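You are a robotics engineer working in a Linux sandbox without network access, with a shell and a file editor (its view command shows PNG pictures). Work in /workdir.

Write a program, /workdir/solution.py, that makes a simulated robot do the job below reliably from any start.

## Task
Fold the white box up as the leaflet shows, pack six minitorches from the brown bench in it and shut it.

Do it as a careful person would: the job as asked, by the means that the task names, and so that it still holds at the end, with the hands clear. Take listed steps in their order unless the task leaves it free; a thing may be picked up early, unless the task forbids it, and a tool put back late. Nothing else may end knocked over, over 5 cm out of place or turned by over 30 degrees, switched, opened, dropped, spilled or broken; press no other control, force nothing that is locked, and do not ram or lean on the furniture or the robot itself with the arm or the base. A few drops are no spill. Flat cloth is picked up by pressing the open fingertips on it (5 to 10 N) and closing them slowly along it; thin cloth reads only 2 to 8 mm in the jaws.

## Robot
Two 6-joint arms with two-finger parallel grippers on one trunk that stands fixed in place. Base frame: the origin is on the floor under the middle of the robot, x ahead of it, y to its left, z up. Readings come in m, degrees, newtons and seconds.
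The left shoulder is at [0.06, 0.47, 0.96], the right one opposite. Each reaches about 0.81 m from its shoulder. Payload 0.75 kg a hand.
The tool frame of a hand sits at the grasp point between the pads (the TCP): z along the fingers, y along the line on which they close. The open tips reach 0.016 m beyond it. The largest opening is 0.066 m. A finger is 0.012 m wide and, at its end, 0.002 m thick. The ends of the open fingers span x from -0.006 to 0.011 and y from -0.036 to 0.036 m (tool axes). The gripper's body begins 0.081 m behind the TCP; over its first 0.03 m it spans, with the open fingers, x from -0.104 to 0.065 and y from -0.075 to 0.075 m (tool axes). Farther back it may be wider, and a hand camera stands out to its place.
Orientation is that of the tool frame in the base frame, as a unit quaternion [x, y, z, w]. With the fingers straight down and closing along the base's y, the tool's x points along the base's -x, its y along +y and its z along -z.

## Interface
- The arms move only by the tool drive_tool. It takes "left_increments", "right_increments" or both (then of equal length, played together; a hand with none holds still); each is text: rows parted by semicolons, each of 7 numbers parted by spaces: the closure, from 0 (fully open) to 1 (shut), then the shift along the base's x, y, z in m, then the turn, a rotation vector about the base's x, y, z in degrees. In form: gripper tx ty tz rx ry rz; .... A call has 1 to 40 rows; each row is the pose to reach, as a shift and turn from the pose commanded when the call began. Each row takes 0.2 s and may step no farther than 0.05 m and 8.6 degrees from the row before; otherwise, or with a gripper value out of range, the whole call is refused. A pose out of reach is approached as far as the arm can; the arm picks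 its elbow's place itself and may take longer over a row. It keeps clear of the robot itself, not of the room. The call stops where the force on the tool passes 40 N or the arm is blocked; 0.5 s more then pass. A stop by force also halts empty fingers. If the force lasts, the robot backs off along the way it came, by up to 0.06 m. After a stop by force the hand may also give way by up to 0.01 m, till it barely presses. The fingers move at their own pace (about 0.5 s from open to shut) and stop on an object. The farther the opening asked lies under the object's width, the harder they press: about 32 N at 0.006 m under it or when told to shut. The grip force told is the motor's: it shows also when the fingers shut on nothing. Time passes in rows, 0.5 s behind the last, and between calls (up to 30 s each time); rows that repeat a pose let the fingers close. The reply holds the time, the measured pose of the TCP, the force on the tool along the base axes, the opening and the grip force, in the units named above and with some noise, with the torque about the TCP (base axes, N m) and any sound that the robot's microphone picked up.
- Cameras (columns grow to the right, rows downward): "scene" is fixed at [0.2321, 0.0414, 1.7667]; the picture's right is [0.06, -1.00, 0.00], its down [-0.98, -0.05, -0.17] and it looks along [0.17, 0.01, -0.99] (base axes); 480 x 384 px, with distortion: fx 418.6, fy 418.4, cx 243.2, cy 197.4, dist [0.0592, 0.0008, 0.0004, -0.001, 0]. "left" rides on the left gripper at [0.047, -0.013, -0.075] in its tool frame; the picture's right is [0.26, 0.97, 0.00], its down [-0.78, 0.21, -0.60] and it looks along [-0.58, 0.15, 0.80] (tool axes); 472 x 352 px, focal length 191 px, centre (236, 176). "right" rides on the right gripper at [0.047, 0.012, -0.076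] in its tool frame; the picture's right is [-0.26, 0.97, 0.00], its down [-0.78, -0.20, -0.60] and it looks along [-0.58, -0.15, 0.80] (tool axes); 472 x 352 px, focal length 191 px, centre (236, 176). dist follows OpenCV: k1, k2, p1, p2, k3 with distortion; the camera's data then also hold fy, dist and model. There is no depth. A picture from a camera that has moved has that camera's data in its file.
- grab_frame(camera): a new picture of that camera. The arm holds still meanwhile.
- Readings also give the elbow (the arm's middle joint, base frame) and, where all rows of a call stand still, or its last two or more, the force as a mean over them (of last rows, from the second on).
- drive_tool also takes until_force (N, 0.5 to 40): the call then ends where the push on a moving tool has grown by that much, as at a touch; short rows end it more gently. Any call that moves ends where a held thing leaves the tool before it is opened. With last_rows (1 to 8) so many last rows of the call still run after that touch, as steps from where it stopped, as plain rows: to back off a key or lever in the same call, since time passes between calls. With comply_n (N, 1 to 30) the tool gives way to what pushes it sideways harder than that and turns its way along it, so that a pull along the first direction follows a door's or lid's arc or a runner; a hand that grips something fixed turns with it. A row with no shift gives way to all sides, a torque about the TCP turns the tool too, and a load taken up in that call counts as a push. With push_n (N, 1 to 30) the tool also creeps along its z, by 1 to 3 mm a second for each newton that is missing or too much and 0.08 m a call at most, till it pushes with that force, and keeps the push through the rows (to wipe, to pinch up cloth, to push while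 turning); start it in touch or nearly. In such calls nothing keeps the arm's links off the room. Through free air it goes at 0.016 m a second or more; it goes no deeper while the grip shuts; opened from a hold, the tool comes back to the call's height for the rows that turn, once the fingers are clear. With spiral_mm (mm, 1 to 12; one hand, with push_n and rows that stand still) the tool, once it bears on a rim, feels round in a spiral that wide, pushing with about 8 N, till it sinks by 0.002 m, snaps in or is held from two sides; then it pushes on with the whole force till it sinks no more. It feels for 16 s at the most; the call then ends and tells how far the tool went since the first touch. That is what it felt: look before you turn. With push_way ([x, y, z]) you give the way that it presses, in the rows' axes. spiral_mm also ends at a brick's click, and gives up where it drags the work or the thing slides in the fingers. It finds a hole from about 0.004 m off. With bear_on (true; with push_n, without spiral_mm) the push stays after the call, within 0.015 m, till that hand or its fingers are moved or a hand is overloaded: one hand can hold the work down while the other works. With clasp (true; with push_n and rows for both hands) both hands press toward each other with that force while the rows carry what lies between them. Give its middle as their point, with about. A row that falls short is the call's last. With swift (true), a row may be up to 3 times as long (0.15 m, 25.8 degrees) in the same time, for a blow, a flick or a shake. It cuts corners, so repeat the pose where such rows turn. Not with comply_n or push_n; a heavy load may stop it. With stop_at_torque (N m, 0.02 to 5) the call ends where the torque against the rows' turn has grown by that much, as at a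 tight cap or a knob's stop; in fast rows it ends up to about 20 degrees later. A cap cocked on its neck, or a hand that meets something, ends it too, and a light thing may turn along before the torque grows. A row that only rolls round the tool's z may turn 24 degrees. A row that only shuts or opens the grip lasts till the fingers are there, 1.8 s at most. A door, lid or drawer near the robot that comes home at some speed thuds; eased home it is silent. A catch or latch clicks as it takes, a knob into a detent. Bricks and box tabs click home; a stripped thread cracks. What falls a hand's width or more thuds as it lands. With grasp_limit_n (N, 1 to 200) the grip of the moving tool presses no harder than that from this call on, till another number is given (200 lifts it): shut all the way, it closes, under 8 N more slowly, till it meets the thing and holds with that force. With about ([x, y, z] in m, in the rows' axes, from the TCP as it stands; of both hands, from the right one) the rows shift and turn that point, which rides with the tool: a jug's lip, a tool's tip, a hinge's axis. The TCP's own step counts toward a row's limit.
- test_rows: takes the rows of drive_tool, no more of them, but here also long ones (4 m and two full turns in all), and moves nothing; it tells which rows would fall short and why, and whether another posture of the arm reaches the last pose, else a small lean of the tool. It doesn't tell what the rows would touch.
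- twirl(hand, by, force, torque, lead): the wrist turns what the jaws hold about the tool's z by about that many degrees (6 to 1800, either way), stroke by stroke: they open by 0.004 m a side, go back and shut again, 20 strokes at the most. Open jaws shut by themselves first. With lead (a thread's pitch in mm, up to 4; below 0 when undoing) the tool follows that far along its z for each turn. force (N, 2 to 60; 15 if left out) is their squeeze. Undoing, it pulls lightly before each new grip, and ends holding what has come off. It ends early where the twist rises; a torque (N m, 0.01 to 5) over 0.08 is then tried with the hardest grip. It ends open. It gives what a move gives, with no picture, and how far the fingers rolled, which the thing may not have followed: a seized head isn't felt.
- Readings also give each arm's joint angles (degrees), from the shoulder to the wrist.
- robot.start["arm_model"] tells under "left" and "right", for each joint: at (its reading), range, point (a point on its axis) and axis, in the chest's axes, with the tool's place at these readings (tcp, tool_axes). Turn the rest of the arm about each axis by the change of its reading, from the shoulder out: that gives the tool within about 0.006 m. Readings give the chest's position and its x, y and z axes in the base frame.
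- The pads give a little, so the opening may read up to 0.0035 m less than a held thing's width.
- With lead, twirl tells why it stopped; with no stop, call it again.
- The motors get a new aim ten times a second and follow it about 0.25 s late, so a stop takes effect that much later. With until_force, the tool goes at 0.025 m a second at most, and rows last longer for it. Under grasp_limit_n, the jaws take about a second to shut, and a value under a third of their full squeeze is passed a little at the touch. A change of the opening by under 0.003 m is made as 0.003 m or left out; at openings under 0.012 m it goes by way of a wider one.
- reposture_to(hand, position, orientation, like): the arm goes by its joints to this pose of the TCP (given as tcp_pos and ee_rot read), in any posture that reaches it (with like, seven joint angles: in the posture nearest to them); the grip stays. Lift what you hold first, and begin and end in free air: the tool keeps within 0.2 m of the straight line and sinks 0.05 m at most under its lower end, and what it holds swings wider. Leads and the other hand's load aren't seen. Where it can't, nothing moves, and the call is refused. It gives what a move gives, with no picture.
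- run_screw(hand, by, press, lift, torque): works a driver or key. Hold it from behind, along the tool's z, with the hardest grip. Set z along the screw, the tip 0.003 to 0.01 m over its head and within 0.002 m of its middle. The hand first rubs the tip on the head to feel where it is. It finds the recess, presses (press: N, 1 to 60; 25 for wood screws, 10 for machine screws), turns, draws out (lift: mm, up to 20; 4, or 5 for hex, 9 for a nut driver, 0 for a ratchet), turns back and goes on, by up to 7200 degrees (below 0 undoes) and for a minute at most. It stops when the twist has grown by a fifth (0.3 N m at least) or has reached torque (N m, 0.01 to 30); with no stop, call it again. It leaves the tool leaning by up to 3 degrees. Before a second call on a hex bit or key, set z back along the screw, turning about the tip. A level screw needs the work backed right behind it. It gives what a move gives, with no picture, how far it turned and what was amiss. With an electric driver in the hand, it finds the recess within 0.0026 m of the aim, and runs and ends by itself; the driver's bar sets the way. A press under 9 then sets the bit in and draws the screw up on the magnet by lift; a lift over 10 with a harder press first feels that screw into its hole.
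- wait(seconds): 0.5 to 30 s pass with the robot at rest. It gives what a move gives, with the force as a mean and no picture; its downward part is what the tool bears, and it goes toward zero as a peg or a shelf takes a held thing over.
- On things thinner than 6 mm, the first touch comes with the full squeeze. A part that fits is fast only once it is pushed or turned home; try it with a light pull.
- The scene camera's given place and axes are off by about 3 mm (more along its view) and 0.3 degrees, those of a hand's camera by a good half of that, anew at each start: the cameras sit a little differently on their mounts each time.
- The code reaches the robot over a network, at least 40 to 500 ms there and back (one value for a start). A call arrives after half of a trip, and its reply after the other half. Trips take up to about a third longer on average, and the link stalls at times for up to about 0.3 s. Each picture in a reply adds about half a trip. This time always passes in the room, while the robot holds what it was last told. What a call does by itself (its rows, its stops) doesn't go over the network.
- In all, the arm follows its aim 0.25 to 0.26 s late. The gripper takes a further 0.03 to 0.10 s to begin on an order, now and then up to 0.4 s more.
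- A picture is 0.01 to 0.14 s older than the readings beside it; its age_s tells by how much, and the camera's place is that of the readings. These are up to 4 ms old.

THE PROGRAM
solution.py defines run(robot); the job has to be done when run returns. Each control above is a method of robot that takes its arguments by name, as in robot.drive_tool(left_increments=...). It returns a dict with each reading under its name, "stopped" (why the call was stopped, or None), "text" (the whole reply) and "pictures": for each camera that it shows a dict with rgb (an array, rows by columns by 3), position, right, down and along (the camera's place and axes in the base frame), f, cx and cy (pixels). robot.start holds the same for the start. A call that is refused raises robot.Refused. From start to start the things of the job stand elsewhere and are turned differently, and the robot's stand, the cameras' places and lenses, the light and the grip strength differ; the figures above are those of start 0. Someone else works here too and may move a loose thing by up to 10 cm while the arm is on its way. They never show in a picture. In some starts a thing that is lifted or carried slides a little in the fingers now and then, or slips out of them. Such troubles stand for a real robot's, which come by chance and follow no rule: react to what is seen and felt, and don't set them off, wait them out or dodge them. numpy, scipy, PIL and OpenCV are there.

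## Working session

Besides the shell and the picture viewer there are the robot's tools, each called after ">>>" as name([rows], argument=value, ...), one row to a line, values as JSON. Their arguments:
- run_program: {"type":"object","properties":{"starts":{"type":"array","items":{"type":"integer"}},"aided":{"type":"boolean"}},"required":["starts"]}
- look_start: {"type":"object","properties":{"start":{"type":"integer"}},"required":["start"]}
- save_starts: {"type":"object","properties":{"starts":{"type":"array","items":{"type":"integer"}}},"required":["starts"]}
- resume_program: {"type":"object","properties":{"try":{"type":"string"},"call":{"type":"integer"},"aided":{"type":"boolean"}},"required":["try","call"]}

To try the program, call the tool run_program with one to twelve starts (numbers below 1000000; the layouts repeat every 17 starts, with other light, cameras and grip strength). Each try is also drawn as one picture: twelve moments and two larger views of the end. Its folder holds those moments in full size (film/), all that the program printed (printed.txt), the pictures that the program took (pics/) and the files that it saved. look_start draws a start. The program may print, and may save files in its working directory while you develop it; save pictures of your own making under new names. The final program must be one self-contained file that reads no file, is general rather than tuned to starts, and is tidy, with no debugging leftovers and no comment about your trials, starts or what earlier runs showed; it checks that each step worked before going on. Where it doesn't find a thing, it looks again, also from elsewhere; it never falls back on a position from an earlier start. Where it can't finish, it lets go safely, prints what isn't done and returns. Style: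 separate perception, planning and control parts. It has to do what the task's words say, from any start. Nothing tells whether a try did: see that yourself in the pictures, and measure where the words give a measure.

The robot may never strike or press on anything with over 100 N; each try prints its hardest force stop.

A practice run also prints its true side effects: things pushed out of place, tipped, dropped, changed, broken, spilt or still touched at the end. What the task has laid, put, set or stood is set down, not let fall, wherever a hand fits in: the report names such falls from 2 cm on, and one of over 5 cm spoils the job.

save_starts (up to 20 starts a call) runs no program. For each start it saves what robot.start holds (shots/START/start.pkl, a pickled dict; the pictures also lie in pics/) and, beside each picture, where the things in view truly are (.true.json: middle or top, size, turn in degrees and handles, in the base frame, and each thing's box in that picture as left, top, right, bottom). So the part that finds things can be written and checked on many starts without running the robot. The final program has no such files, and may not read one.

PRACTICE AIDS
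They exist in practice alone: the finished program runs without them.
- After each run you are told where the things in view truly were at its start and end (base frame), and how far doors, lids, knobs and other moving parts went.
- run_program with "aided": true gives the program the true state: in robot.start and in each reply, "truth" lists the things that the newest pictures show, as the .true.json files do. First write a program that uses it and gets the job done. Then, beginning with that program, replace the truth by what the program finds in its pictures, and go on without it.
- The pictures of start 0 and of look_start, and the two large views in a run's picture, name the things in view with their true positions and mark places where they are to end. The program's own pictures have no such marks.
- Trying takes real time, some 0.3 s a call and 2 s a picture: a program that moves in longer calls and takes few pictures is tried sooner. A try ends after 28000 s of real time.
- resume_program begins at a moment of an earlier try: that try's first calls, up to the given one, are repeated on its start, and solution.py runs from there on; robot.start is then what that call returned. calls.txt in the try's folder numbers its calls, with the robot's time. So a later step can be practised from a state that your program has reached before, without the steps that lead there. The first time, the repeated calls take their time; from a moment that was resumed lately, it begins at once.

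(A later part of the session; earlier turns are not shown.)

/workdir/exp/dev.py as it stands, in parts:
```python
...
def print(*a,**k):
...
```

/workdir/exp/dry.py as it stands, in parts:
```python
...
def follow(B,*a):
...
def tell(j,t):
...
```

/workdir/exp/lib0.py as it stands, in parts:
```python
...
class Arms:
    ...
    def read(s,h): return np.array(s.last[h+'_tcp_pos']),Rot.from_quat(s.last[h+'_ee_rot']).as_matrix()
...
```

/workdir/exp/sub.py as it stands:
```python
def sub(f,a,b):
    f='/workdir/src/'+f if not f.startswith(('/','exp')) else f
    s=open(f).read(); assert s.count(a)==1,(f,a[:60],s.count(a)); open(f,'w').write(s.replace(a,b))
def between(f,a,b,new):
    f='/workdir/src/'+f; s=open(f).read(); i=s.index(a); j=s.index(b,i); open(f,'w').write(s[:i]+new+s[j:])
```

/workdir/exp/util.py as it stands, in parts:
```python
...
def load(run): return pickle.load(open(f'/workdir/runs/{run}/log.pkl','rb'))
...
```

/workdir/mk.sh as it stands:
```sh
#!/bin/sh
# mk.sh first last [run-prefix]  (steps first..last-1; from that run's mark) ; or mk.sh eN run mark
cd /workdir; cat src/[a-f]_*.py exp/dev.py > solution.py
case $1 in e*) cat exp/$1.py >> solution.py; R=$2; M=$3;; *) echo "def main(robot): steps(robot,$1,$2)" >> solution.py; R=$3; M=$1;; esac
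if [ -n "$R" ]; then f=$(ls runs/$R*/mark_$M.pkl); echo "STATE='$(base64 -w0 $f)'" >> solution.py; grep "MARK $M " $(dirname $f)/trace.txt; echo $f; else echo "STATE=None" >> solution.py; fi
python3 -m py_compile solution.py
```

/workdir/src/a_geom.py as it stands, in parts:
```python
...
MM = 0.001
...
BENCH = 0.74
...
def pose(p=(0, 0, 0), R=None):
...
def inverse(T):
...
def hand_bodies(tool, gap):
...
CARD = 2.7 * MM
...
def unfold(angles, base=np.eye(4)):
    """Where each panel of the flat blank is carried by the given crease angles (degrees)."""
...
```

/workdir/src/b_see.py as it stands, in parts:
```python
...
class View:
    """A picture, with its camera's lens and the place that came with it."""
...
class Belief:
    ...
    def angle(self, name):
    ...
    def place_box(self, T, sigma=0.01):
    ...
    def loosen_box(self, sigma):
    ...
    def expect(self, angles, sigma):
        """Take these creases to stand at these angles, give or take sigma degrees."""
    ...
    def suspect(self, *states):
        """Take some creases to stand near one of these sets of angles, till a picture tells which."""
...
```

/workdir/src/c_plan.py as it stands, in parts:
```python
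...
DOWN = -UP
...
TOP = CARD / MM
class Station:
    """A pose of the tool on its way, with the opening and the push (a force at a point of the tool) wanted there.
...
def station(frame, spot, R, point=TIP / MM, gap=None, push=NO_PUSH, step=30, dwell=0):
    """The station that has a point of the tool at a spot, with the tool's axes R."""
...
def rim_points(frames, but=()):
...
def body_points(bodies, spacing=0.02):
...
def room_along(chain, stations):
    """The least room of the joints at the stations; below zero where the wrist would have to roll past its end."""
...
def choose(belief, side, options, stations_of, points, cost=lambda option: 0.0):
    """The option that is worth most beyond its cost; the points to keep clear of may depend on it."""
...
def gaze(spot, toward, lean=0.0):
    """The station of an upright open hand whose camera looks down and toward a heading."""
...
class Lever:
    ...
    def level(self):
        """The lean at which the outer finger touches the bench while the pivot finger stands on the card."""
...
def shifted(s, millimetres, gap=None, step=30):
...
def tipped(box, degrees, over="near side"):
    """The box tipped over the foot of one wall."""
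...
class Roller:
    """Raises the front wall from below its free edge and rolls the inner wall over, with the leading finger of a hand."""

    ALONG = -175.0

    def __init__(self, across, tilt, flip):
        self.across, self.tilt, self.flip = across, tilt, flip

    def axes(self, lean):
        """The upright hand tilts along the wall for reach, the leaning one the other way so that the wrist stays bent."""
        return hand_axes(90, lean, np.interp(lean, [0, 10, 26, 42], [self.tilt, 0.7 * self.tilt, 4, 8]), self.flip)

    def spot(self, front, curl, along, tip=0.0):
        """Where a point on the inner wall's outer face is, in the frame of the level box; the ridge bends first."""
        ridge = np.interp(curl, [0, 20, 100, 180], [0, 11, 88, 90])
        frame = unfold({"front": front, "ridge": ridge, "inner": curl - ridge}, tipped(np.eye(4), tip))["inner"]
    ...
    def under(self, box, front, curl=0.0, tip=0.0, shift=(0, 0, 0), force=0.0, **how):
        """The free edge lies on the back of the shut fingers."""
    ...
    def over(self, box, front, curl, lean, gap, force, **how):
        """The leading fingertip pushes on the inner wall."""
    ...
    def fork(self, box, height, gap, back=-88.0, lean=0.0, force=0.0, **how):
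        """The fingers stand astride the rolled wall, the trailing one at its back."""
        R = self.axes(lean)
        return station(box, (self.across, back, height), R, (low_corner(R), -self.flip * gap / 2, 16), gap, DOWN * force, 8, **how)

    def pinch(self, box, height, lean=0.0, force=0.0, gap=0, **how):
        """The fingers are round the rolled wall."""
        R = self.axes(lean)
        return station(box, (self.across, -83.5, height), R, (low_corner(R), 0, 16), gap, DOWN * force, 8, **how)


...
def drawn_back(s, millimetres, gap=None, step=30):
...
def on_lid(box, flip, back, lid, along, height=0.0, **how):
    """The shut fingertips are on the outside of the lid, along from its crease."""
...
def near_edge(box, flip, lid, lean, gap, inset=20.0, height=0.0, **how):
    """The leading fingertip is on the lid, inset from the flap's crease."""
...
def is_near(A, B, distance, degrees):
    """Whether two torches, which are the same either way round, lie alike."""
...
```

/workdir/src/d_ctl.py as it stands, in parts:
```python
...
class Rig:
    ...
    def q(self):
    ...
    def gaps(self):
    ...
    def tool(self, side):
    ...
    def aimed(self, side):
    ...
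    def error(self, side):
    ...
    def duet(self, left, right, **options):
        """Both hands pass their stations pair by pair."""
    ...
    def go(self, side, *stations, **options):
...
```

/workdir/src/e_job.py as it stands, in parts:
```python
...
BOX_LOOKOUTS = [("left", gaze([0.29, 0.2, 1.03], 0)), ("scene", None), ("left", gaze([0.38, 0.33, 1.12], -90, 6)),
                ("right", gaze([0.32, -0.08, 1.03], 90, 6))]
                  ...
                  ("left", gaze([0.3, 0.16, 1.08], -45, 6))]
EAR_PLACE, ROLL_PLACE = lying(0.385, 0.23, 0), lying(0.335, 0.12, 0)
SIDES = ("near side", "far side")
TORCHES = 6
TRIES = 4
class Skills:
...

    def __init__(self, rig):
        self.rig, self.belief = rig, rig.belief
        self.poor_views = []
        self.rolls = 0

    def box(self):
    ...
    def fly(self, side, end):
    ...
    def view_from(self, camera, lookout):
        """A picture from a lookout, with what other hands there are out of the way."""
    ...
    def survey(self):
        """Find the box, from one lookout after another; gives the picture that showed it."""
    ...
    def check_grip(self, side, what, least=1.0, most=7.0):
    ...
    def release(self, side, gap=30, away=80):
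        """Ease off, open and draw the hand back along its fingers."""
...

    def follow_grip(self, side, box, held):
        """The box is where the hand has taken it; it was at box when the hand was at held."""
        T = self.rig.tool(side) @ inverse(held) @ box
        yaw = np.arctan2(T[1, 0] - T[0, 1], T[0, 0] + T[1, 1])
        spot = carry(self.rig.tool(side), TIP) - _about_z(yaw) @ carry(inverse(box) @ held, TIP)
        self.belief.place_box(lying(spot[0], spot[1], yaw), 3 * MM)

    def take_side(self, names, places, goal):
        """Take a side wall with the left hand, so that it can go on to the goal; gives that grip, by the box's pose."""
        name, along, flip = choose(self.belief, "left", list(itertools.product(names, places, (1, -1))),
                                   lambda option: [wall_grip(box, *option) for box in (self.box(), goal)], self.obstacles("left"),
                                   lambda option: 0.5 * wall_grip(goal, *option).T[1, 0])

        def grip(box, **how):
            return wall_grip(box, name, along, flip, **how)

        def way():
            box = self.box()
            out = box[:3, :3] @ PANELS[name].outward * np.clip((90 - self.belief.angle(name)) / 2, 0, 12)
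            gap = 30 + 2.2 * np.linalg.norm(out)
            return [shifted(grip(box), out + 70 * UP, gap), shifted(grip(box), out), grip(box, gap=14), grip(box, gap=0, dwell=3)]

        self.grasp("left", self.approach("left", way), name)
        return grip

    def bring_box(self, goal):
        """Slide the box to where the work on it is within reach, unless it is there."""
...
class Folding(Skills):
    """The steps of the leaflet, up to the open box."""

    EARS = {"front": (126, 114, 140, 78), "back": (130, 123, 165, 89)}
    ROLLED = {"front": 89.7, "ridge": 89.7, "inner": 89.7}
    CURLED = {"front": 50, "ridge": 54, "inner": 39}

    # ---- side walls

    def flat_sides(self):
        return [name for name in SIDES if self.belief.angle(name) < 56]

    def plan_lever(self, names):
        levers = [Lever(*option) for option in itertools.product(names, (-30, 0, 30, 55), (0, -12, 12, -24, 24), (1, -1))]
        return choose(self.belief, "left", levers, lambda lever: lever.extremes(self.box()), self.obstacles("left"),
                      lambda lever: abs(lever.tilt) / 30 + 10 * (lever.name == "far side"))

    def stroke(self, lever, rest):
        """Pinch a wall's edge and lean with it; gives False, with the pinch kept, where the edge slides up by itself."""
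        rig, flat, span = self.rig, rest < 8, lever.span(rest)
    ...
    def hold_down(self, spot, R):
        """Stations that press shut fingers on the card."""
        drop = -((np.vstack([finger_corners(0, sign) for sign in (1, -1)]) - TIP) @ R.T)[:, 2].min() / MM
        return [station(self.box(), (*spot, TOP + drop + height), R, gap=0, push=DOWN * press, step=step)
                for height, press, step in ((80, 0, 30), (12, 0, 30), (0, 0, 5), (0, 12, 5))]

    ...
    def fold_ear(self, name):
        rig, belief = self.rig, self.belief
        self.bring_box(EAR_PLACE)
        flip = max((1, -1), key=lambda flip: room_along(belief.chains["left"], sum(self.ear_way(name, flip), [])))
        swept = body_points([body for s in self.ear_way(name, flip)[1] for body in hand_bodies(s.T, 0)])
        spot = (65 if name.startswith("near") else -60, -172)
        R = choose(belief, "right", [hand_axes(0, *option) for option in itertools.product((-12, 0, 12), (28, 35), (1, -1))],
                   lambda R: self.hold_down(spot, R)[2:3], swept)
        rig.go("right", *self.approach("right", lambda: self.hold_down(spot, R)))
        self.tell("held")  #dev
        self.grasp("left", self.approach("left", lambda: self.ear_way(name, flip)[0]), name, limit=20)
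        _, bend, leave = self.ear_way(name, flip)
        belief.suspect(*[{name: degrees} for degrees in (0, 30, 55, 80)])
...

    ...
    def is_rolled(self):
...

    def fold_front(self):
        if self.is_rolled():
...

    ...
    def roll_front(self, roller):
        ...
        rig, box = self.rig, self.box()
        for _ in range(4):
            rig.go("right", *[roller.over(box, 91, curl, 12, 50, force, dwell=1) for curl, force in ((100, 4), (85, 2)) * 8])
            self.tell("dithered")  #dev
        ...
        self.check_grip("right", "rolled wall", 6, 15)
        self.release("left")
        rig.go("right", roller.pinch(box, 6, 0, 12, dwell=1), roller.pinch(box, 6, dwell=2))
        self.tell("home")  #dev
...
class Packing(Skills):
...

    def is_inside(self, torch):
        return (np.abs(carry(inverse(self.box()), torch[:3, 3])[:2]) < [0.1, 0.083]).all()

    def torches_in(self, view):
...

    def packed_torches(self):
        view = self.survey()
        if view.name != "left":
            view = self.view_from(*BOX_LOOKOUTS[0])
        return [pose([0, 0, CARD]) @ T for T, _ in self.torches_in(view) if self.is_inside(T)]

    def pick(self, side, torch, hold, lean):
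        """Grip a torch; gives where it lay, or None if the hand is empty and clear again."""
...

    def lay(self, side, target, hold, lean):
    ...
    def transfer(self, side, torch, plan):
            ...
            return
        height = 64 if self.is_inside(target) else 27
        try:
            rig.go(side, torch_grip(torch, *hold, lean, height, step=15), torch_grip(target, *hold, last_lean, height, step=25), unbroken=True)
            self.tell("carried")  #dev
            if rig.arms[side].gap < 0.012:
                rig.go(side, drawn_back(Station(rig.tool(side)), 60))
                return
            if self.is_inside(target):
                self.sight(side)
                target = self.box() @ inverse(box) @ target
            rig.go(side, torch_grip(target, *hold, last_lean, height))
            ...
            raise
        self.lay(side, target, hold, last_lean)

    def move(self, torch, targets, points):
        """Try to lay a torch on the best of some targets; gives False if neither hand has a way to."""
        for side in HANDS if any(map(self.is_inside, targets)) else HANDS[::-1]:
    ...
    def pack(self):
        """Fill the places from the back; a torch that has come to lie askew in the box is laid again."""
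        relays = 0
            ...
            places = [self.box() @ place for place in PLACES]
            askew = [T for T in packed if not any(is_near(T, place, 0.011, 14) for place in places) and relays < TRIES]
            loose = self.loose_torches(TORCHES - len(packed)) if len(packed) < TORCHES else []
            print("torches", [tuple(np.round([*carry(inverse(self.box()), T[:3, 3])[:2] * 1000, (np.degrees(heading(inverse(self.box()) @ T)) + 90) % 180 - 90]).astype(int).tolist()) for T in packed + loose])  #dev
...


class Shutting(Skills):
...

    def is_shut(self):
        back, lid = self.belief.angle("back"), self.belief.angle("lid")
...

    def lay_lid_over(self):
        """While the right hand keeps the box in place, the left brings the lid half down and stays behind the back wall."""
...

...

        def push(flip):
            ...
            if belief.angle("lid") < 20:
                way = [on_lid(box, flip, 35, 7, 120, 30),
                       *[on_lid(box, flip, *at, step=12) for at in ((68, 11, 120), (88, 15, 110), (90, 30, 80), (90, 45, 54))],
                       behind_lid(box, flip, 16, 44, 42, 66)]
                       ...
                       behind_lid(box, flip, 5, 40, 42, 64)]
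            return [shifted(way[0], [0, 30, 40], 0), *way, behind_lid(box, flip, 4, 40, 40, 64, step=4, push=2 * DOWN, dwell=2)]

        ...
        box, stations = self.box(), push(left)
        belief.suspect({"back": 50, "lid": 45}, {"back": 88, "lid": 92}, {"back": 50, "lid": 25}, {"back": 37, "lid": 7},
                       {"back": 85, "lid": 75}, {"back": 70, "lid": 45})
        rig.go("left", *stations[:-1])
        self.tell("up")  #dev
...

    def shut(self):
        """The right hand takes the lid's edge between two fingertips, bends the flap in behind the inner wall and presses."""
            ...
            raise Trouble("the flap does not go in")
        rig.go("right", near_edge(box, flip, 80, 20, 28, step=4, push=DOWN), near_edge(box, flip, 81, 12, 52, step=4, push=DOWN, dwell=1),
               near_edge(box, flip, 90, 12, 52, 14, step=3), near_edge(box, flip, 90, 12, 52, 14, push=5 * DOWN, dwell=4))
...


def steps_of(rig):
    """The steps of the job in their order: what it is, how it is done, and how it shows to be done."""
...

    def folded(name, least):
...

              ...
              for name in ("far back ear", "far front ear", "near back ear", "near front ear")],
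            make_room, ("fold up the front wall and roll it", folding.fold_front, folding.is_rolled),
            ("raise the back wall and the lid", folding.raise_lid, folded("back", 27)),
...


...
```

```bash
cd /workdir && sed -n '/STEP 7/,/STEP 9/p' runs/066_start19/trace.txt | cut -c1-190; sed -n '/STEP 2/,/STEP 3/p' runs/066_start11/trace.txt | cut -c1-150
```

```text
STEP 7 fold up the front wall and roll it 381s
  see#132 left ok 1.00 x0  d(-5 2 -1) NS66 NFE77 NBE91/92 FS69/69 FFE76/78 FBE93/92
#133 390s took far side l[103  35  15] e[2 0 1] g2.1/23 F-0 | 389 227 742 y-1 t0 NBE92 FFE78 FS90 FBE92
#135 398s lifted l[82 35 88] e[ 0  0 -1] g2.1/23 F-3 r[  22 -206   22] e[ 1 -1  0] g0.0/25 F4 | 378 226 783 y0 t19 NFE78 FFE78 FS92 FBE92
#138 407s raised l[101  35   9] e[-3  0 -5] g1.8/32 F15 r[  34 -152   59] e[-2  2  3] g0.0/25 F-8 | 336 132 750 y-1 t6 NFE78 front21 ridge8 inner7 back6 FFE79 FS88 FBE92
#139 413s swept l[97 36  3] e[ -7   1 -11] g2.1/32 F10 r[ -9 -70  52] e[-4  1  7] g51.7/0 F12 | 331 138 741 y-3 t0 NFE123 front91 ridge61 inner11 FFE105 FS88 FBE92
#141 424s dithered l[97 36  3] e[ -7   2 -11] g2.1/32 F10 r[ -9 -69  54] e[-4  2  4] g48.8/0 F-3 | 331 138 741 y-3 t0 NFE109 front90 ridge66 inner6 FFE90 FS89 FBE92
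#142 427s astride l[97 36  3] e[ -7   2 -11] g2.1/32 F9 r[ -8 -64  46] e[-3  8 19] g41.4/0 F19 | 331 138 741 y-3 t0 NFE114 front91 ridge88 inner10 FFE90 FS89 FBE92
#144 438s dithered l[97 36  3] e[ -7   2 -11] g2.1/32 F9 r[ -7 -71  51] e[-2  1  1] g50.4/0 F-4 | 331 138 741 y-3 t0 NFE90 front84 ridge80 inner6 FFE89 FS89 FBE92
#145 440s astride l[97 36  3] e[ -8   2 -11] g2.1/32 F9 r[ -7 -64  38] e[-2  8 10] g43.0/1 F11 | 331 138 741 y-3 t0 NFE93 front91 ridge98 inner18 FFE93 FS90 FBE92
#147 452s dithered l[96 36  3] e[ -8   1 -11] g1.8/32 F10 r[ -7 -72  51] e[-2  0  0] g49.7/0 F-3 | 330 136 741 y-2 t0 NFE89 front81 ridge81 inner10 FFE89 FS89 FBE92
#148 454s astride l[96 36  2] e[ -9   1 -11] g2.1/32 F9 r[ -6 -64  38] e[-1  8 10] g43.2/0 F10 | 330 136 741 y-2 t0 NFE94 front89 ridge96 inner20 FFE94 FS92 FBE92
#150 465s dithered l[96 36  2] e[ -9   1 -11] g1.8/32 F9 r[ -6 -72  51] e[-1  0  1] g49.9/0 F-3 | 330 135 741 y-2 t0 NFE89 front80 ridge81 inner12 FFE89 FS89 FBE92
#151 468s astride l[96 36  2] e[ -9   1 -12] g2.1/32 F10 r[ -6 -63  40] e[-1  9 13] g43.9/2 F11 | 330 135 741 y-2 t0 NFE96 NS91 front88 ridge90 inner21 FFE97 FS91 FBE92
A mishap (fold up the front wall and roll it): the inner wall is jammed on an ear.
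  see#156 left ok 0.95 x3 [0.95, 0.94, 0.95] d(-5 2 -0) front48 ridge54/55 inner39/8 NS66/66 NFE77/78 NBE93/92 FS69/69 FFE76 FBE94/92
  see#158 left ok 0.99 x0  d(-5 2 -0) front48/51 ridge54/55 inner39/8 NS66 NFE77 NBE93 FS69/69 FFE76/78 FBE94/92
#159 494s took far side l[101  35  17] e[0 0 3] g1.8/32 F0 | 330 133 742 y-1 t0 front50 ridge55 inner8 FFE86 FS89 FBE92
  see#163 left ok 0.92 x16  d(-5 -0 -0) front43 ridge48/55 inner41/8 NS66/66 NFE77/78 NBE94/92 FS69/69 FFE76 FBE95/92
  see#165 left ok 1.00 x1  d(-5 0 -0) front43/50 ridge48/55 inner41/8 NS66 NFE77 NBE94 FS69/69 FFE76/78 FBE95/92
#166 512s took far side l[102  35  16] e[1 0 2] g1.8/32 F-0 | 337 118 742 y0 t0 front48 ridge55 inner8 FFE87 FS90 FBE92
#169 523s swept l[102  34  15] e[ 1 -1  1] g1.8/32 F19 r[  7 -73  53] e[12 -6  5] g40.9/0 F9 | 337 118 741 y0 t0 NFE128 front91 ridge70 inner10 FFE93 FS90 FBE92
#171 535s dithered l[102  34  15] e[ 0 -1  1] g1.8/32 F20 r[ -2 -73  51] e[ 3 -1  1] g50.4/0 F-2 | 337 118 741 y0 t0 NFE96 front80 ridge82 inner13 FFE89 FS90 FBE92
#172 537s astride l[102  34  15] e[ 1 -1  1] g1.8/32 F20 r[ -2 -70  37] e[3 1 9] g42.6/0 F13 | 337 118 741 y0 t0 NFE97 NS92 front86 ridge90 inner24 FFE89 FS90 FBE92
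#174 548s dithered l[102  34  15] e[ 0 -1  1] g1.8/32 F20 r[ -5 -73  51] e[ 0 -1  0] g49.5/0 F-4 | 337 118 741 y0 t0 NFE89 front80 ridge81 inner15 FFE89 FS90 FBE92
#175 550s astride l[102  34  15] e[ 0 -1  1] g1.8/32 F20 r[ -4 -71  29] e[1 0 1] g43.0/1 F6 | 337 118 741 y0 t0 NFE89 NS90 front87 ridge92 inner32 FFE89 FS90 FBE92
   #176 SAYS ['stopped in row 6 (right hand): the held thing left the tool; the commanded pose is now the measured one']
#178 558s pinched l[103  34  15] e[ 1 -1  1] g1.8/32 F20 r[ -5 -83   8] e[0 1 1] g9.4/28 F-6 | 337 119 742 y-1 t0 NFE90 NS88 front90 ridge70 inner109 FFE90 FS90 FBE92
#180 564s home l[102  36  95] e[0 1 1] g29.7/0 F-6 r[ -3 -81  13] e[2 2 5] g8.3/25 F-4 | 340 122 747 y-1 t0 NFE90 NS88 front90 ridge75 inner105 FFE90 FS90 FBE92
   #181 SAYS ['heard: click, click']
#181 566s slid l[103  35  96] e[1 0 2] g29.7/0 F-4 r[ -5 -83   4] e[ 0  0 -3] g8.5/12 F25 | 337 120 742 y-1 t0 NFE90 NS89 front90 ridge81 inner99 FFE90 FS90 FBE92
#183 571s let go l[103  35  97] e[2 0 3] g29.7/0 F-4 r[-23 -84  75] e[1 0 0] g30.1/0 F-4 | 338 120 742 y-1 t0 NFE90 NS89 front90 ridge81 inner98 FFE90 FS90 FBE92
#188 583s pressed l[104  34 100] e[ 3 -1  6] g29.7/0 F-3 r[ -1 -80  82] e[-1  1  2] g0.0/24 F-6 | 339 121 741 y-1 t0 NFE90 NS89 front89 ridge89 inner90 FFE90 FS90 FBE92
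  see#192 left ok 0.94 x1 [0.94, 0.94] d(-5 2 0) front88 ridge90/89 inner90/90 NS88/89 NFE90/90 NBE94/91 FS89/90 FFE90 FBE95/92
MARK 8 192
STEP 8 raise the back wall and the lid 595s
  see#194 right ok 1.00 x0  d(-5 2 0) NBE94/91 FBE94
#195 608s took front wall r[-10 -83  15] e[0 1 1] g8.3/32 F2 | 339 122 742 y-1 t0 NFE90 NS89 front90 ridge89 inner91 NBE91 FFE90 FS90
#197 613s tipped l[  0 323 152] e[0 0 1] g63.7/0 F4 r[-11 -88  14] e[-1 -1  0] g13.1/3 F-4 | 339 115 745 y-2 t2 NFE90 NS89 front89 ridge89 inner90 FFE90 FS89
A mishap (raise the back wall and the lid): the right hand does not hold the front wall.
  see#202 left ok 0.93 x15 [0.93, 0.92, 0.93] d(-6 1 -0) NBE94/91 FBE94/92
  see#204 right ok 1.00 x3  d(-6 1 -0) NBE94/91 FBE93
#205 640s took front wall r[-10 -83  14] e[0 0 0] g8.3/32 F2 | 337 116 742 y-1 t0 NFE90 NS89 front90 ridge89 inner92 NBE91 FFE90 FS89
#207 644s tipped l[  0 323 152] e[0 1 1] g63.7/0 F3 r[-11 -88  14] e[-1 -1  0] g8.3/32 F-6 | 336 113 761 y-1 t13 NFE90 NS89 front90 ridge89 inner92 FFE90 FS89
#210 655s up l[ -1  14 220] e[-1  2  0] g30.6/1 F-2 r[ -8 -87  14] e[ 2 -4  0] g8.3/32 F12 | 340 113 743 y-1 t1 NFE90 NS89 front90 ridge89 inner92 FFE90 lid16
  see#215 left ok 0.97 x3 [0.97, 0.94, 0.95] d(-5 1 -1) back35/36 lid3/2 NBE94/91 FBE92/92
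MARK 9 215
STEP 9 fold in the far wing 670s
STEP 2 fold in the far back ear 184s
  see#82 right BAD 0.00 x4  d(-2 2 0) NS66/66 FS67/69
  see#82 right BAD 0.00 x3  d(-2 2 0) NS66/66 FS67/69
  see#83 right BAD 0.00 x3  d(-2 2 0) NS66/66 FS67/69
  see#83 right BAD 0.00 x3  d(-2 2 0) NS66/66 FS67/69
A mishap (fold in the far back ear): the box is not where it was.
  see#86 left ok 0.96 x0  d(-2 3 -0) NS66/66 FS68/69
  see#88 right BAD 0.00 x3  d(-2 3 -0) NS66/66 FS68/69
  see#88 right BAD 0.00 x2  d(-2 3 -0) NS66/66 FS68/69
  see#89 right BAD 0.00 x3  d(-2 3 -0) NS66/66 FS68/69
  see#89 right BAD 0.00 x3  d(-2 3 -0) NS66/66 FS68/69
#90 208s held r[ -61 -172    5] e[-1  0  0] g0.0/22 F16 | 386 227 742 y0 t0 NS66 FS69
  see#92 left ok 0.97 x0  d(-3 6 -0) NS66 FS68/69
#93 216s took far back ear l[102 124  31] e[1 1 2] g2.2/17 F0 r[ -59 -174    5] e[-1  0  0] g0.0/22 F16 | 386 227 742 y0 t0 FS89
#95 226s bent l[89 42 31] e[-2 -3  2] g2.3/18 F4 r[ -59 -174    5] e[-1  0  0] g0.0/21 F15 | 386 227 742 y0 t0 FBE161 FS89
  see#100 left ok 0.96 x1  d(-3 4 0) NS66/66 FS68 FBE92/92
MARK 3 100
STEP 3 fold in the far front ear 240s
```

```bash
cd /workdir && cat exp/off.py exp/ovl.py exp/zoom.py | head -70; python3 - <<'E'
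import pickle,numpy as np
L=pickle.load(open('runs/066_start8/log.pkl','rb'))
n=0
for l in L:
    if l[0] in('note','start'): continue
    n+=1
    if l[0]=='grab_frame' and 385<n<445:
        r=l[2]; b=[t for t in r['truth'] if t['name']=='white box']
        print(n,l[1],[(tuple(np.round((np.array(t['centre'])-[.335,.1175,.74])*1000).astype(int).tolist()),round(t['yaw']),round(t['tilt'])) for t in r['truth'] if t['name']=='minitorch' and t['centre'][1]<0.1])
E
```

```text
import glob,pickle,sys,copy
for f in sorted(glob.glob('/workdir/src/[a-f]_*.py')): exec(open(f).read())
def looks(run):
    """(ncalls, View, Belief, q, gaps, truth, tbox) for each observe of a run"""
    log=pickle.load(open(glob.glob('/workdir/runs/%s*/log.pkl'%run)[0],'rb'))
    st=pickle.load(open('/workdir/shots/0/start.pkl','rb')) if 'arm_model' not in log[0][2] else log[0][2]
    pics={}; out=[]
    for kind,k,r in log:
        if kind=='grab_frame': pics.update(r['pictures'])
        if kind=='note' and r[0]=='belief':
            _,cam,d,q,gaps,n,truth,tbox=r
            B=Belief({h:Chain(h,st) for h in HANDS}); B.__dict__.update(copy.deepcopy(d))
            out.append((n,View(cam,pics[cam]),B,q,gaps,truth,tbox))
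    return out
def rig_at(run,name):
    d,*_=pickle.load(open(glob.glob('/workdir/runs/%s*/mark_%s.pkl'%(run,name))[0],'rb'))
    def make(c,d): o=c.__new__(c); o.__dict__.update(d); return o
    arms={h:make(Arm,a|{'chain':make(Chain,a['chain'])}) for h,a in d['arms'].items()}
    return make(Rig,d|{'arms':arms,'belief':make(Belief,d['belief']|{'chains':{h:a.chain for h,a in arms.items()}})})
np.set_printoptions(precision=2,suppress=True,linewidth=200)
exec(open('/workdir/exp/off.py').read())
# ovl.py zoom run:call[:k] ...   overlay of the outline after observe (or as believed if it is rejected)
def overlay(spec,zoom):
    run,call,*k=spec.split(':'); n,v,B,q,gaps,truth,tbox=[l for l in looks(run) if l[0]==int(call)][int(k[0]) if k else 0]
    ok=B.observe(v,q,gaps); c=B.camera(v,q)
    scr=[b for b in B.screens(q,gaps) if b[0].distance(carry(inverse(b[1]),c[:3,3]))>0]
    _,_,px,nm,bl=box_outline(v,c,B.frames(),scr); f=v.steps(px,nm,4,pallor,card_ends)
    im=cv2.resize(np.uint8(v.rgb[...,::-1]),None,fx=zoom,fy=zoom,interpolation=cv2.INTER_CUBIC)
    for p,g in zip(px,f): cv2.circle(im,tuple(np.int32(p*zoom)),int(zoom//2+1),(0,0,255) if np.isnan(g) else (0,200,0) if abs(g)<1.2 else (255,0,0),-1)
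    cv2.putText(im,'%s %s %.2f'%(spec,ok,B.last[0]),(5,20),0,0.6,(0,255,255),2)
    return cv2.resize(im,(int(472*zoom),int(352*zoom)))
if __name__=='__main__':
    o=[overlay(a,float(sys.argv[1])) for a in sys.argv[2:]]
    while len(o)%2 and len(o)>1: o.append(o[0]*0)
    cv2.imwrite('/workdir/v/a.png',np.vstack([np.hstack(o[k:k+2]) for k in range(0,len(o),2)]))
exec(open('/workdir/exp/ovl.py').read().split('if __name__')[0])
# zoom.py spec x0 y0 w h ...
a=sys.argv[1:]; o=[]
for k in range(0,len(a),3):
    run,call,*kk=a[k].split(':'); x,y=int(a[k+1]),int(a[k+2]); Z=5
    n,v,B,q,gaps,truth,tbox=[l for l in looks(run) if l[0]==int(call)][0]
    g=GOOD_FIT; GOOD_FIT=0.2; B.loosen_box(0.003); ok=B.observe(v,q,gaps); GOOD_FIT=g; c=B.camera(v,q)
    scr=[b for b in B.screens(q,gaps) if b[0].distance(carry(inverse(b[1]),c[:3,3]))>0]
    _,_,px,nm,bl=box_outline(v,c,B.frames(),scr); f=v.steps(px,nm,4,pallor,card_ends)
    im=cv2.resize(np.uint8(v.rgb[...,::-1]),None,fx=Z,fy=Z,interpolation=cv2.INTER_CUBIC)
    for p,g in zip(px,f): cv2.circle(im,tuple(np.int32(p*Z)),2,(0,0,255) if np.isnan(g) else (0,200,0) if abs(g)<0.8 else (255,0,0),-1)
    o.append(im[y*Z:y*Z+500,x*Z:x*Z+750]); print(a[k],B.last[:2],(B.x[:2]-tbox['centre'][:2])*1000)
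while len(o)%2: o.append(o[0]*0)
cv2.imwrite('/workdir/v/a.png',np.vstack([np.hstack(o[k:k+2]) for k in range(0,len(o),2)]))
386 {'camera': 'scene'} [((39, -36, 12), 1, 0), ((270, -324, 9), -24, 0)]
388 {'camera': 'right'} [((39, -36, 12), 1, 0), ((270, -324, 9), -24, 0)]
393 {'camera': 'right'} [((39, -36, 12), 1, 0), ((-45, -40, 81), 0, 2)]
400 {'camera': 'left'} [((39, -37, 12), 1, 0), ((-40, -41, 12), 0, 0)]
402 {'camera': 'left'} [((39, -37, 12), 1, 0), ((-40, -41, 12), 0, 0)]
406 {'camera': 'left'} [((53, -38, 76), -3, 0), ((-40, -41, 12), 0, 0)]
411 {'camera': 'left'} [((54, -39, 12), -3, 0), ((-40, -41, 12), 0, 0)]
413 {'camera': 'left'} [((54, -39, 12), -3, 0), ((-40, -41, 12), 0, 0)]
418 {'camera': 'left'} [((37, -38, 76), 1, 0), ((-40, -41, 12), 0, 0)]
424 {'camera': 'left'} [((38, -39, 12), 1, 0), ((-40, -41, 12), 0, 0)]
426 {'camera': 'left'} [((38, -39, 12), 1, 0), ((-40, -41, 12), 0, 0)]
428 {'camera': 'left'} [((38, -39, 12), 1, 0), ((-40, -41, 12), 0, 0)]
430 {'camera': 'left'} [((38, -39, 12), 1, 0), ((-40, -41, 12), 0, 0)]
439 {'camera': 'left'} [((63, -35, 12), -1, 0), ((-40, -41, 12), 0, 0)]
440 {'camera': 'left'} [((63, -35, 12), -1, 0), ((-40, -41, 12), 0, 0)]
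444 {'camera': 'right'} [((63, -35, 12), -1, 0), ((-40, -41, 12), 0, 0)]
```

```bash
cd /workdir && cat > exp/pics.py <<'E'
# pics.py zoom run:call[:x,y,w,h] ...  with found torches drawn
exec(open('/workdir/exp/off.py').read())
def pic(run,call):
    d=glob.glob('/workdir/runs/%s*/'%run)[0]; L=pickle.load(open(d+'log.pkl','rb'))
    t=open(d+'trace.txt').read().split('MARK ')[1].split(); n=int(t[1]) if t[0]!='0' else 0
    for l in L:
        if l[0] in('note','start'): continue
        n+=1
        if n==call: return View(l[1]['camera'],l[2]['pictures'][l[1]['camera']]),l[2]
if __name__=='__main__':
    Z=float(sys.argv[1]); o=[]
    for a in sys.argv[2:]:
        run,call,*crop=a.split(':'); v,r=pic(run,int(call)); im=np.uint8(v.rgb[:352,:472,::-1])
        if crop: x,y,w,h=map(int,crop[0].split(',')); im=im[y:y+h,x:x+w]
        im=cv2.resize(im,None,fx=Z,fy=Z,interpolation=cv2.INTER_CUBIC); cv2.putText(im,a,(5,15),0,0.5,(0,255,255),1); o.append(im)
    while len(o)%2 and len(o)>1: o.append(o[0]*0)
    cv2.imwrite('/workdir/v/a.png',np.vstack([np.hstack(o[k:k+2]) for k in range(0,len(o),2)]))
E
python3 exp/pics.py 1.3 066_start8:400 066_start8:402 066_start8:439 066_start11:82
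```

```text
(no output)
```

View /workdir/v/a.png

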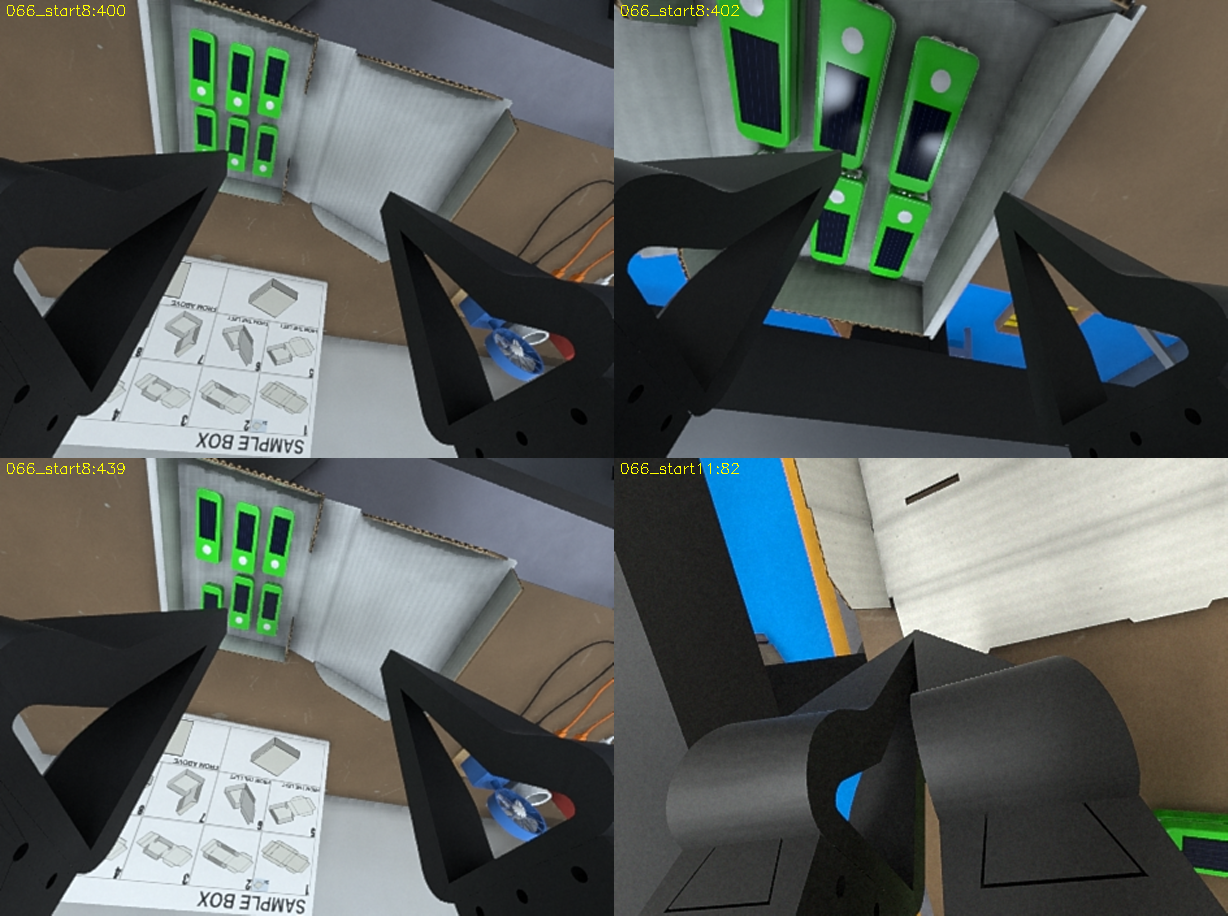

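```bash
cd /workdir && python3 - <<'E'
exec(open('exp/sub.py').read())
f='e_job.py'
between(f,'''    def fold_front(self):''','''        for _ in range(4):
            rig.go("right", *[roller.over(box, 91, curl, 12''','''    def hold_for_front(self, place):
        """The left hand takes the far wall of the box at a place; gives that grip, and how the right hand is to work."""
        self.bring_box(place)
        grip = self.take_side(["far side"], [35], ROLL_PLACE)
        rollers = [Roller(*option) for option in itertools.product((-10, 5, 20), (-8, -16, -24), (1, -1))]
        walls = rim_points(unfold({"near side": 90, "far side": 90, **self.ROLLED}, ROLL_PLACE))
        return grip, choose(self.belief, "right", rollers, lambda roller: roller.extremes(self.box(), ROLL_PLACE),
                            np.vstack([walls, body_points(hand_bodies(grip(ROLL_PLACE).T, 0))]), lambda roller: abs(roller.tilt) / 60)

    def raise_front(self):
        """Tip the box to get a finger under the inner wall, take it along to where that is rolled, and crease the front wall."""
        rig, (grip, roller) = self.rig, self.hold_for_front(EAR_PLACE)
        start, goal = self.box(), ROLL_PLACE
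        self.fly("right", roller.under(start, 0, 0, 22, (0, -25, 50)))
        rig.move(left=[grip(tipped(start, 22), step=12)], right=[roller.under(start, 0, 0, 22, (0, -25, -5))])
        self.tell("lifted")  #dev
        self.check_grip("left", "far side")
        self.belief.suspect(*[{"front": front, "ridge": min(front, 6), "inner": min(front, 4)} for front in (40, 20, 0)])
        rig.go("right", roller.under(start, 0, 0, 22, (0, 0, -5), step=8), roller.under(start, 7, 6, 22, force=1, step=8))
        steps = ((start, 16, 10, 15), (start, 26, 13, 8), (start, 36, 15, 1), (goal, 36, 15, 1))
        rig.duet([grip(tipped(box, tip), step=12, push=-1.5 * box[:3, 1]) for box, _, _, tip in steps],
                 [roller.under(box, front, curl, tip, force=2, step=12) for box, front, curl, tip in steps])
        rig.go("left", grip(goal, push=[0, -2, 0]), grip(goal, push=[0, -2, -14]))
        self.belief.place_box(goal, 0.01)
        self.tell("raised")  #dev
        self.check_grip("left", "far side")
        rig.go("right", *[roller.over(goal, *at) for at in roller.SWEEP[:3]], roller.over(goal, *roller.SWEEP[2], dwell=8))
        self.tell("creased")  #dev
        rig.go("right", roller.over(goal, *roller.SWEEP[0]), roller.under(goal, 28, 10), roller.under(goal, 28, 10, shift=(0, -40, 25)))
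        self.release("left")

    def roll_front(self):
        """Swing the front wall up and the inner wall over the ears; from an earlier try it is curled already."""
        if not self.is_rolled():
            rig, (grip, roller) = self.rig, self.hold_for_front(ROLL_PLACE)
            box, below = self.box(), min(self.belief.angle("front") - 10, 36)
            rig.go("left", grip(box, push=[0, -2, -14]))
            if self.is_curled:
                way = [roller.over(box, front, 80, 105 - front, 42, 2) for front in (40, 52, 65, 78, 91)]
                way.insert(0, drawn_back(way[0], 40, 42))
            else:
                way = [roller.under(box, below, 8, shift=(0, -40, 15)), roller.under(box, below, 8, step=12),
                       roller.under(box, 38, 15, force=2, step=12), *[roller.over(box, *at) for at in roller.SWEEP]]
            self.fly("right", way[0])
            self.is_curled = True
            self.belief.suspect(self.CURLED, {**self.CURLED, "inner": 8}, self.ROLLED)
            rig.go("right", *way[1:])
            self.tell("swept")  #dev
            self.lower_inner_wall(roller)
            self.seat_tabs(roller)

    def lower_inner_wall(self, roller):
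        """A bobbing finger lets the ears spring home under the ridge; a rocking pinch eases the tabs across the floor."""
        rig, box = self.rig, self.box()
''')
sub(f,'''        self.release("left")
        rig.go("right", roller.pinch(box, 6, 0, 12''','''
    def seat_tabs(self, roller):
        """With the box set free, the pinch closes fully; sliding down, it drags the tabs into their slots."""
        rig, box = self.rig, self.box()
        self.release("left")
        rig.go("right", roller.pinch(box, 6, 0, 12''')
between(f,'''    def follow_grip(self''','''    def take_side''','')
sub(f,'''        self.poor_views = []
        self.rolls = 0
''','''        self.poor_views = []
''')
sub(f,'''"inner": 39}

''','''"inner": 39}

    def __init__(self, rig):
        super().__init__(rig)
        self.is_curled, self.rolls = False, 0

''')
sub(f,'''("fold up the front wall and roll it", folding.fold_front, folding.is_rolled),''','''("fold up the front wall", folding.raise_front, folded("front", 27)),
            ("roll the inner wall in", folding.roll_front, folding.is_rolled),''')
# hold-down look with open fingers
sub(f,'''        return [station(self.box(), (*spot, TOP + drop + height), R, gap=0, push=DOWN * press, step=step)
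                for height, press, step in ((80, 0, 30), (12, 0, 30), (0, 0, 5), (0, 12, 5))]''','''        return [station(self.box(), (*spot, TOP + drop + height), R, gap=gap, push=DOWN * press, step=step)
                for height, gap, press, step in ((100, 66, 0, 30), (25, 0, 0, 15), (10, 0, 0, 8), (0, 0, 0, 5), (0, 0, 12, 5))]''')
sub(f,'''self.hold_down(spot, R)[2:3]''','''self.hold_down(spot, R)[-1:]''')
# packing
sub(f,'''EAR_PLACE, ROLL_PLACE =''','''OVER_BOX = ("left", gaze([0.29, 0.125, 1.05], 0))
EAR_PLACE, ROLL_PLACE =''')
between(f,'''    def packed_torches(self):''','''    def pick(self''','''    def packed_torches(self):
        view = self.view_from(*OVER_BOX)
        if not self.belief.follow(view, self.rig.q(), self.rig.gaps()):
            self.survey()
        return [pose([0, 0, CARD]) @ T for T, _ in self.torches_in(view) if self.is_inside(T)]

''')
sub(f,'''        height = 64 if self.is_inside(target) else 27
''','''        height = 27 if self.is_inside(target) == self.is_inside(torch) else 64
''')
sub(f,'''            if rig.arms[side].gap < 0.012:
                rig.go(side, drawn_back(Station(rig.tool(side)), 60))
                return
            if self.is_inside(target):
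''','''            if rig.arms[side].gap < 0.012:
                self.has_slipped = True
                rig.go(side, drawn_back(Station(rig.tool(side)), 60))
                return
            if height > 50:
''')
sub(f,'''        self.lay(side, target, hold, last_lean)

''','''        self.lay(side, target, hold, last_lean)
        self.laid.append(inverse(self.box()) @ target)

''')
sub(f,'''        height = 27 if''','''        self.laid = [T for T in self.laid if not is_near(box @ T, torch, 0.02, 90)]
        height = 27 if''')
sub(f,'''                self.has_slipped = True
''','')
sub(f,'''    def is_inside(self, torch):''','''    def __init__(self, rig):
        super().__init__(rig)
        self.laid = []

    def is_inside(self, torch):''')
sub(f,'''        """Fill the places from the back; a torch that has come to lie askew in the box is laid again."""''','''        """Fill the places from the back; a torch that lies askew in the box, or has fallen into it, is laid again."""''')
sub(f,'''            askew = [T for T in packed if not any(is_near(T, place, 0.011, 14) for place in places) and relays < TRIES]
''','''            askew = [T for T in packed if not any(is_near(T, self.box() @ spot, 0.011, 14) for spot in self.laid) and relays < TORCHES]
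''')
sub(f,'''        self.laid.append(inverse(self.box()) @ target)
''','''        if self.is_inside(target):
            self.laid.append(inverse(self.box()) @ target)
''')
# shutting
between(f,'''    def is_shut(self):''','''    def lay_lid_over''','''    SHUT = {"back": 88, "lid": 92}
    AJAR = [{"back": 50, "lid": 45}, {"back": 52, "lid": 58}, {"back": 45, "lid": 25}, {"back": 31, "lid": 2}, {"back": 86, "lid": 82}]

    def slope(self):
        """By how many degrees the lid stands off level."""
        return 180 - self.belief.angle("back") - self.belief.angle("lid")

    def is_shut(self):
        return abs(self.belief.angle("back") - 90) < 8 and abs(self.slope()) < 4.5

''')
sub(f,'''                way = [on_lid(box, flip, 35, 7, 120, 30),
''','''                under = on_lid(box, flip, belief.angle("back"), belief.angle("lid"), 145, 24)
                way = [shifted(under, [0, 55, 10]), under,
''')
sub(f,'''[0, 30, 40], 0), *way,''','''[0, 15, 40], 0), *way,''')
between(f,'''        belief.suspect({"back": 50, "lid": 45}, {"back": 88''','''        rig.go("left", *stations[:-1])''','''        belief.suspect(*self.AJAR, self.SHUT)
''')
between(f,'''    def shut(self):''','''        box = self.box()
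        along, first = box''','''    def tuck_flap(self):
        """The right hand takes the lid's edge between two fingertips and bends the flap in behind the inner wall."""
        if self.belief.angle("lid") < 20:
            self.bring_box(ROLL_PLACE)
        rig, (left, flip) = self.rig, self.lay_lid_over()
''')
between(f,'''        rig.go("right", near_edge(box, flip, 80, 20, 28''','''def steps_of''','''        rig.go("right", near_edge(box, flip, 80, 20, 28, step=4, push=DOWN), near_edge(box, flip, 81, 12, 52, step=4, push=DOWN, dwell=1))
        return flip

    def shut(self):
        """Press the lid down; the height at which the fingertip comes to rest tells whether it is home."""
        rig = self.rig
        if self.slope() > 15:
            flip = self.tuck_flap()
        else:
            flip = max((1, -1), key=lambda flip: room_along(self.belief.chains["right"], [near_edge(self.box(), flip, 90, 12, 52)]))
            self.fly("right", near_edge(self.box(), flip, 75, 12, 52, 14, 20))
        box = self.box()
        rig.go("right", near_edge(box, flip, 90, 12, 52, 14, step=3), near_edge(box, flip, 90, 12, 52, 14, push=5 * DOWN, dwell=4))
        self.tell("pressed")  #dev
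        if rig.error("right")[2] < 2 * MM:
            self.belief.suspect(self.SHUT, *self.AJAR[:-1])
        else:
            self.belief.suspect(*self.AJAR[::-1])
        self.belief.expect({"flap": 80}, 10, keep_suspects=True)
        if rig.tool("left")[2, 3] < BENCH + 0.15:
            rig.go("left", shifted(Station(rig.aimed("left")), [0, 26, 30]), shifted(Station(rig.aimed("left")), [0, 106, 90]))
        rig.go("right", near_edge(box, flip, 90, 12, 52, 14), near_edge(box, flip, 90, 12, 52, 14, 40, step=3),
               shifted(near_edge(box, flip, 90, 30, 66), [0, -70, 60]))
        self.belief.loosen_box(4 * MM)
        for lookout in (OVER_BOX, BOX_LOOKOUTS[-1]):
            self.belief.follow(self.view_from(*lookout), rig.q(), rig.gaps())


''')
sub(f,'''        self.belief.expect({"flap": 80}, 10, keep_suspects=True)
''','')
f='c_plan.py'
sub(f,'''    ALONG = -175.0
''','''    ALONG = -175.0
    # The front wall's angle, the curl beyond it, the hand's lean, its opening and its push.
    SWEEP = ((50, 18, 54, 0, 2), (64, 18, 50, 0, 2), (78, 18, 45, 0, 2), (91, 18, 40, 0, 2), (91, 30, 34, 52, 3),
             (91, 45, 28, 52, 3), (91, 60, 23, 52, 3), (91, 75, 18, 52, 3), (91, 90, 14, 52, 3))
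''')
sub(f,'''DOWN * force, 8, **how)


def front_grip''','''DOWN * force, 8, **how)

    def extremes(self, start, end):
        return [self.under(start, 0, 0, 22), self.fork(end, 6, 44, -92, 4), self.fork(end, 6, 9, lean=4)]


def front_grip''')
E
./mk.sh 0 99; timeout 550 python3 exp/dry.py 8 2>&1 | tail -42 | cut -c1-170
```

```text
STEP 1 fold up the side walls 0s
      far 567 time 102
STEP 2 fold in the far back ear 0s
      far 528 time 144
STEP 3 fold in the far front ear 0s
      far 529 time 185
STEP 4 fold in the near back ear 0s
      far 483 time 227
STEP 5 fold in the near front ear 0s
      far 503 time 267
STEP 6 make room for the box 0s
      far 194 time 273
STEP 7 fold up the front wall 0s
      far 533 time 316
STEP 8 roll the inner wall in 0s
   CLEARANCE 8 let go ['right']
Not yet done: roll the inner wall in.
   CLEARANCE 8 let go ['right']
      far 483 time 449
STEP 9 raise the back wall and the lid 0s
      far 407 time 489
STEP 10 fold in the far wing 0s
      far 535 time 545
STEP 11 fold in the near wing 0s
      far 435 time 598
STEP 12 fold in the flap 0s
      far 393 time 647
STEP 13 pack six torches 0s
   laid right [370. -50.] ((0, 1), 0)
   laid left [376. 164.] ((-15, -1), 0)
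   laid right [330. -20.] ((0, 1), 0)
   laid left [294. 164.] ((0, 1), 0)
   laid right [370. -20.] ((-15, -1), 0)
   laid left [376. 123.] ((0, -1), 7)
   laid right [294. 123.] ((0, 1), 14)
   laid right [370. -50.] ((0, 1), 0)
   laid left [376.  82.] ((0, -1), 0)
   laid right [294.  82.] ((-15, 1), 0)
      far 484 time 966
STEP 14 shut the box 0s
      far 411 time 1035
The end
```

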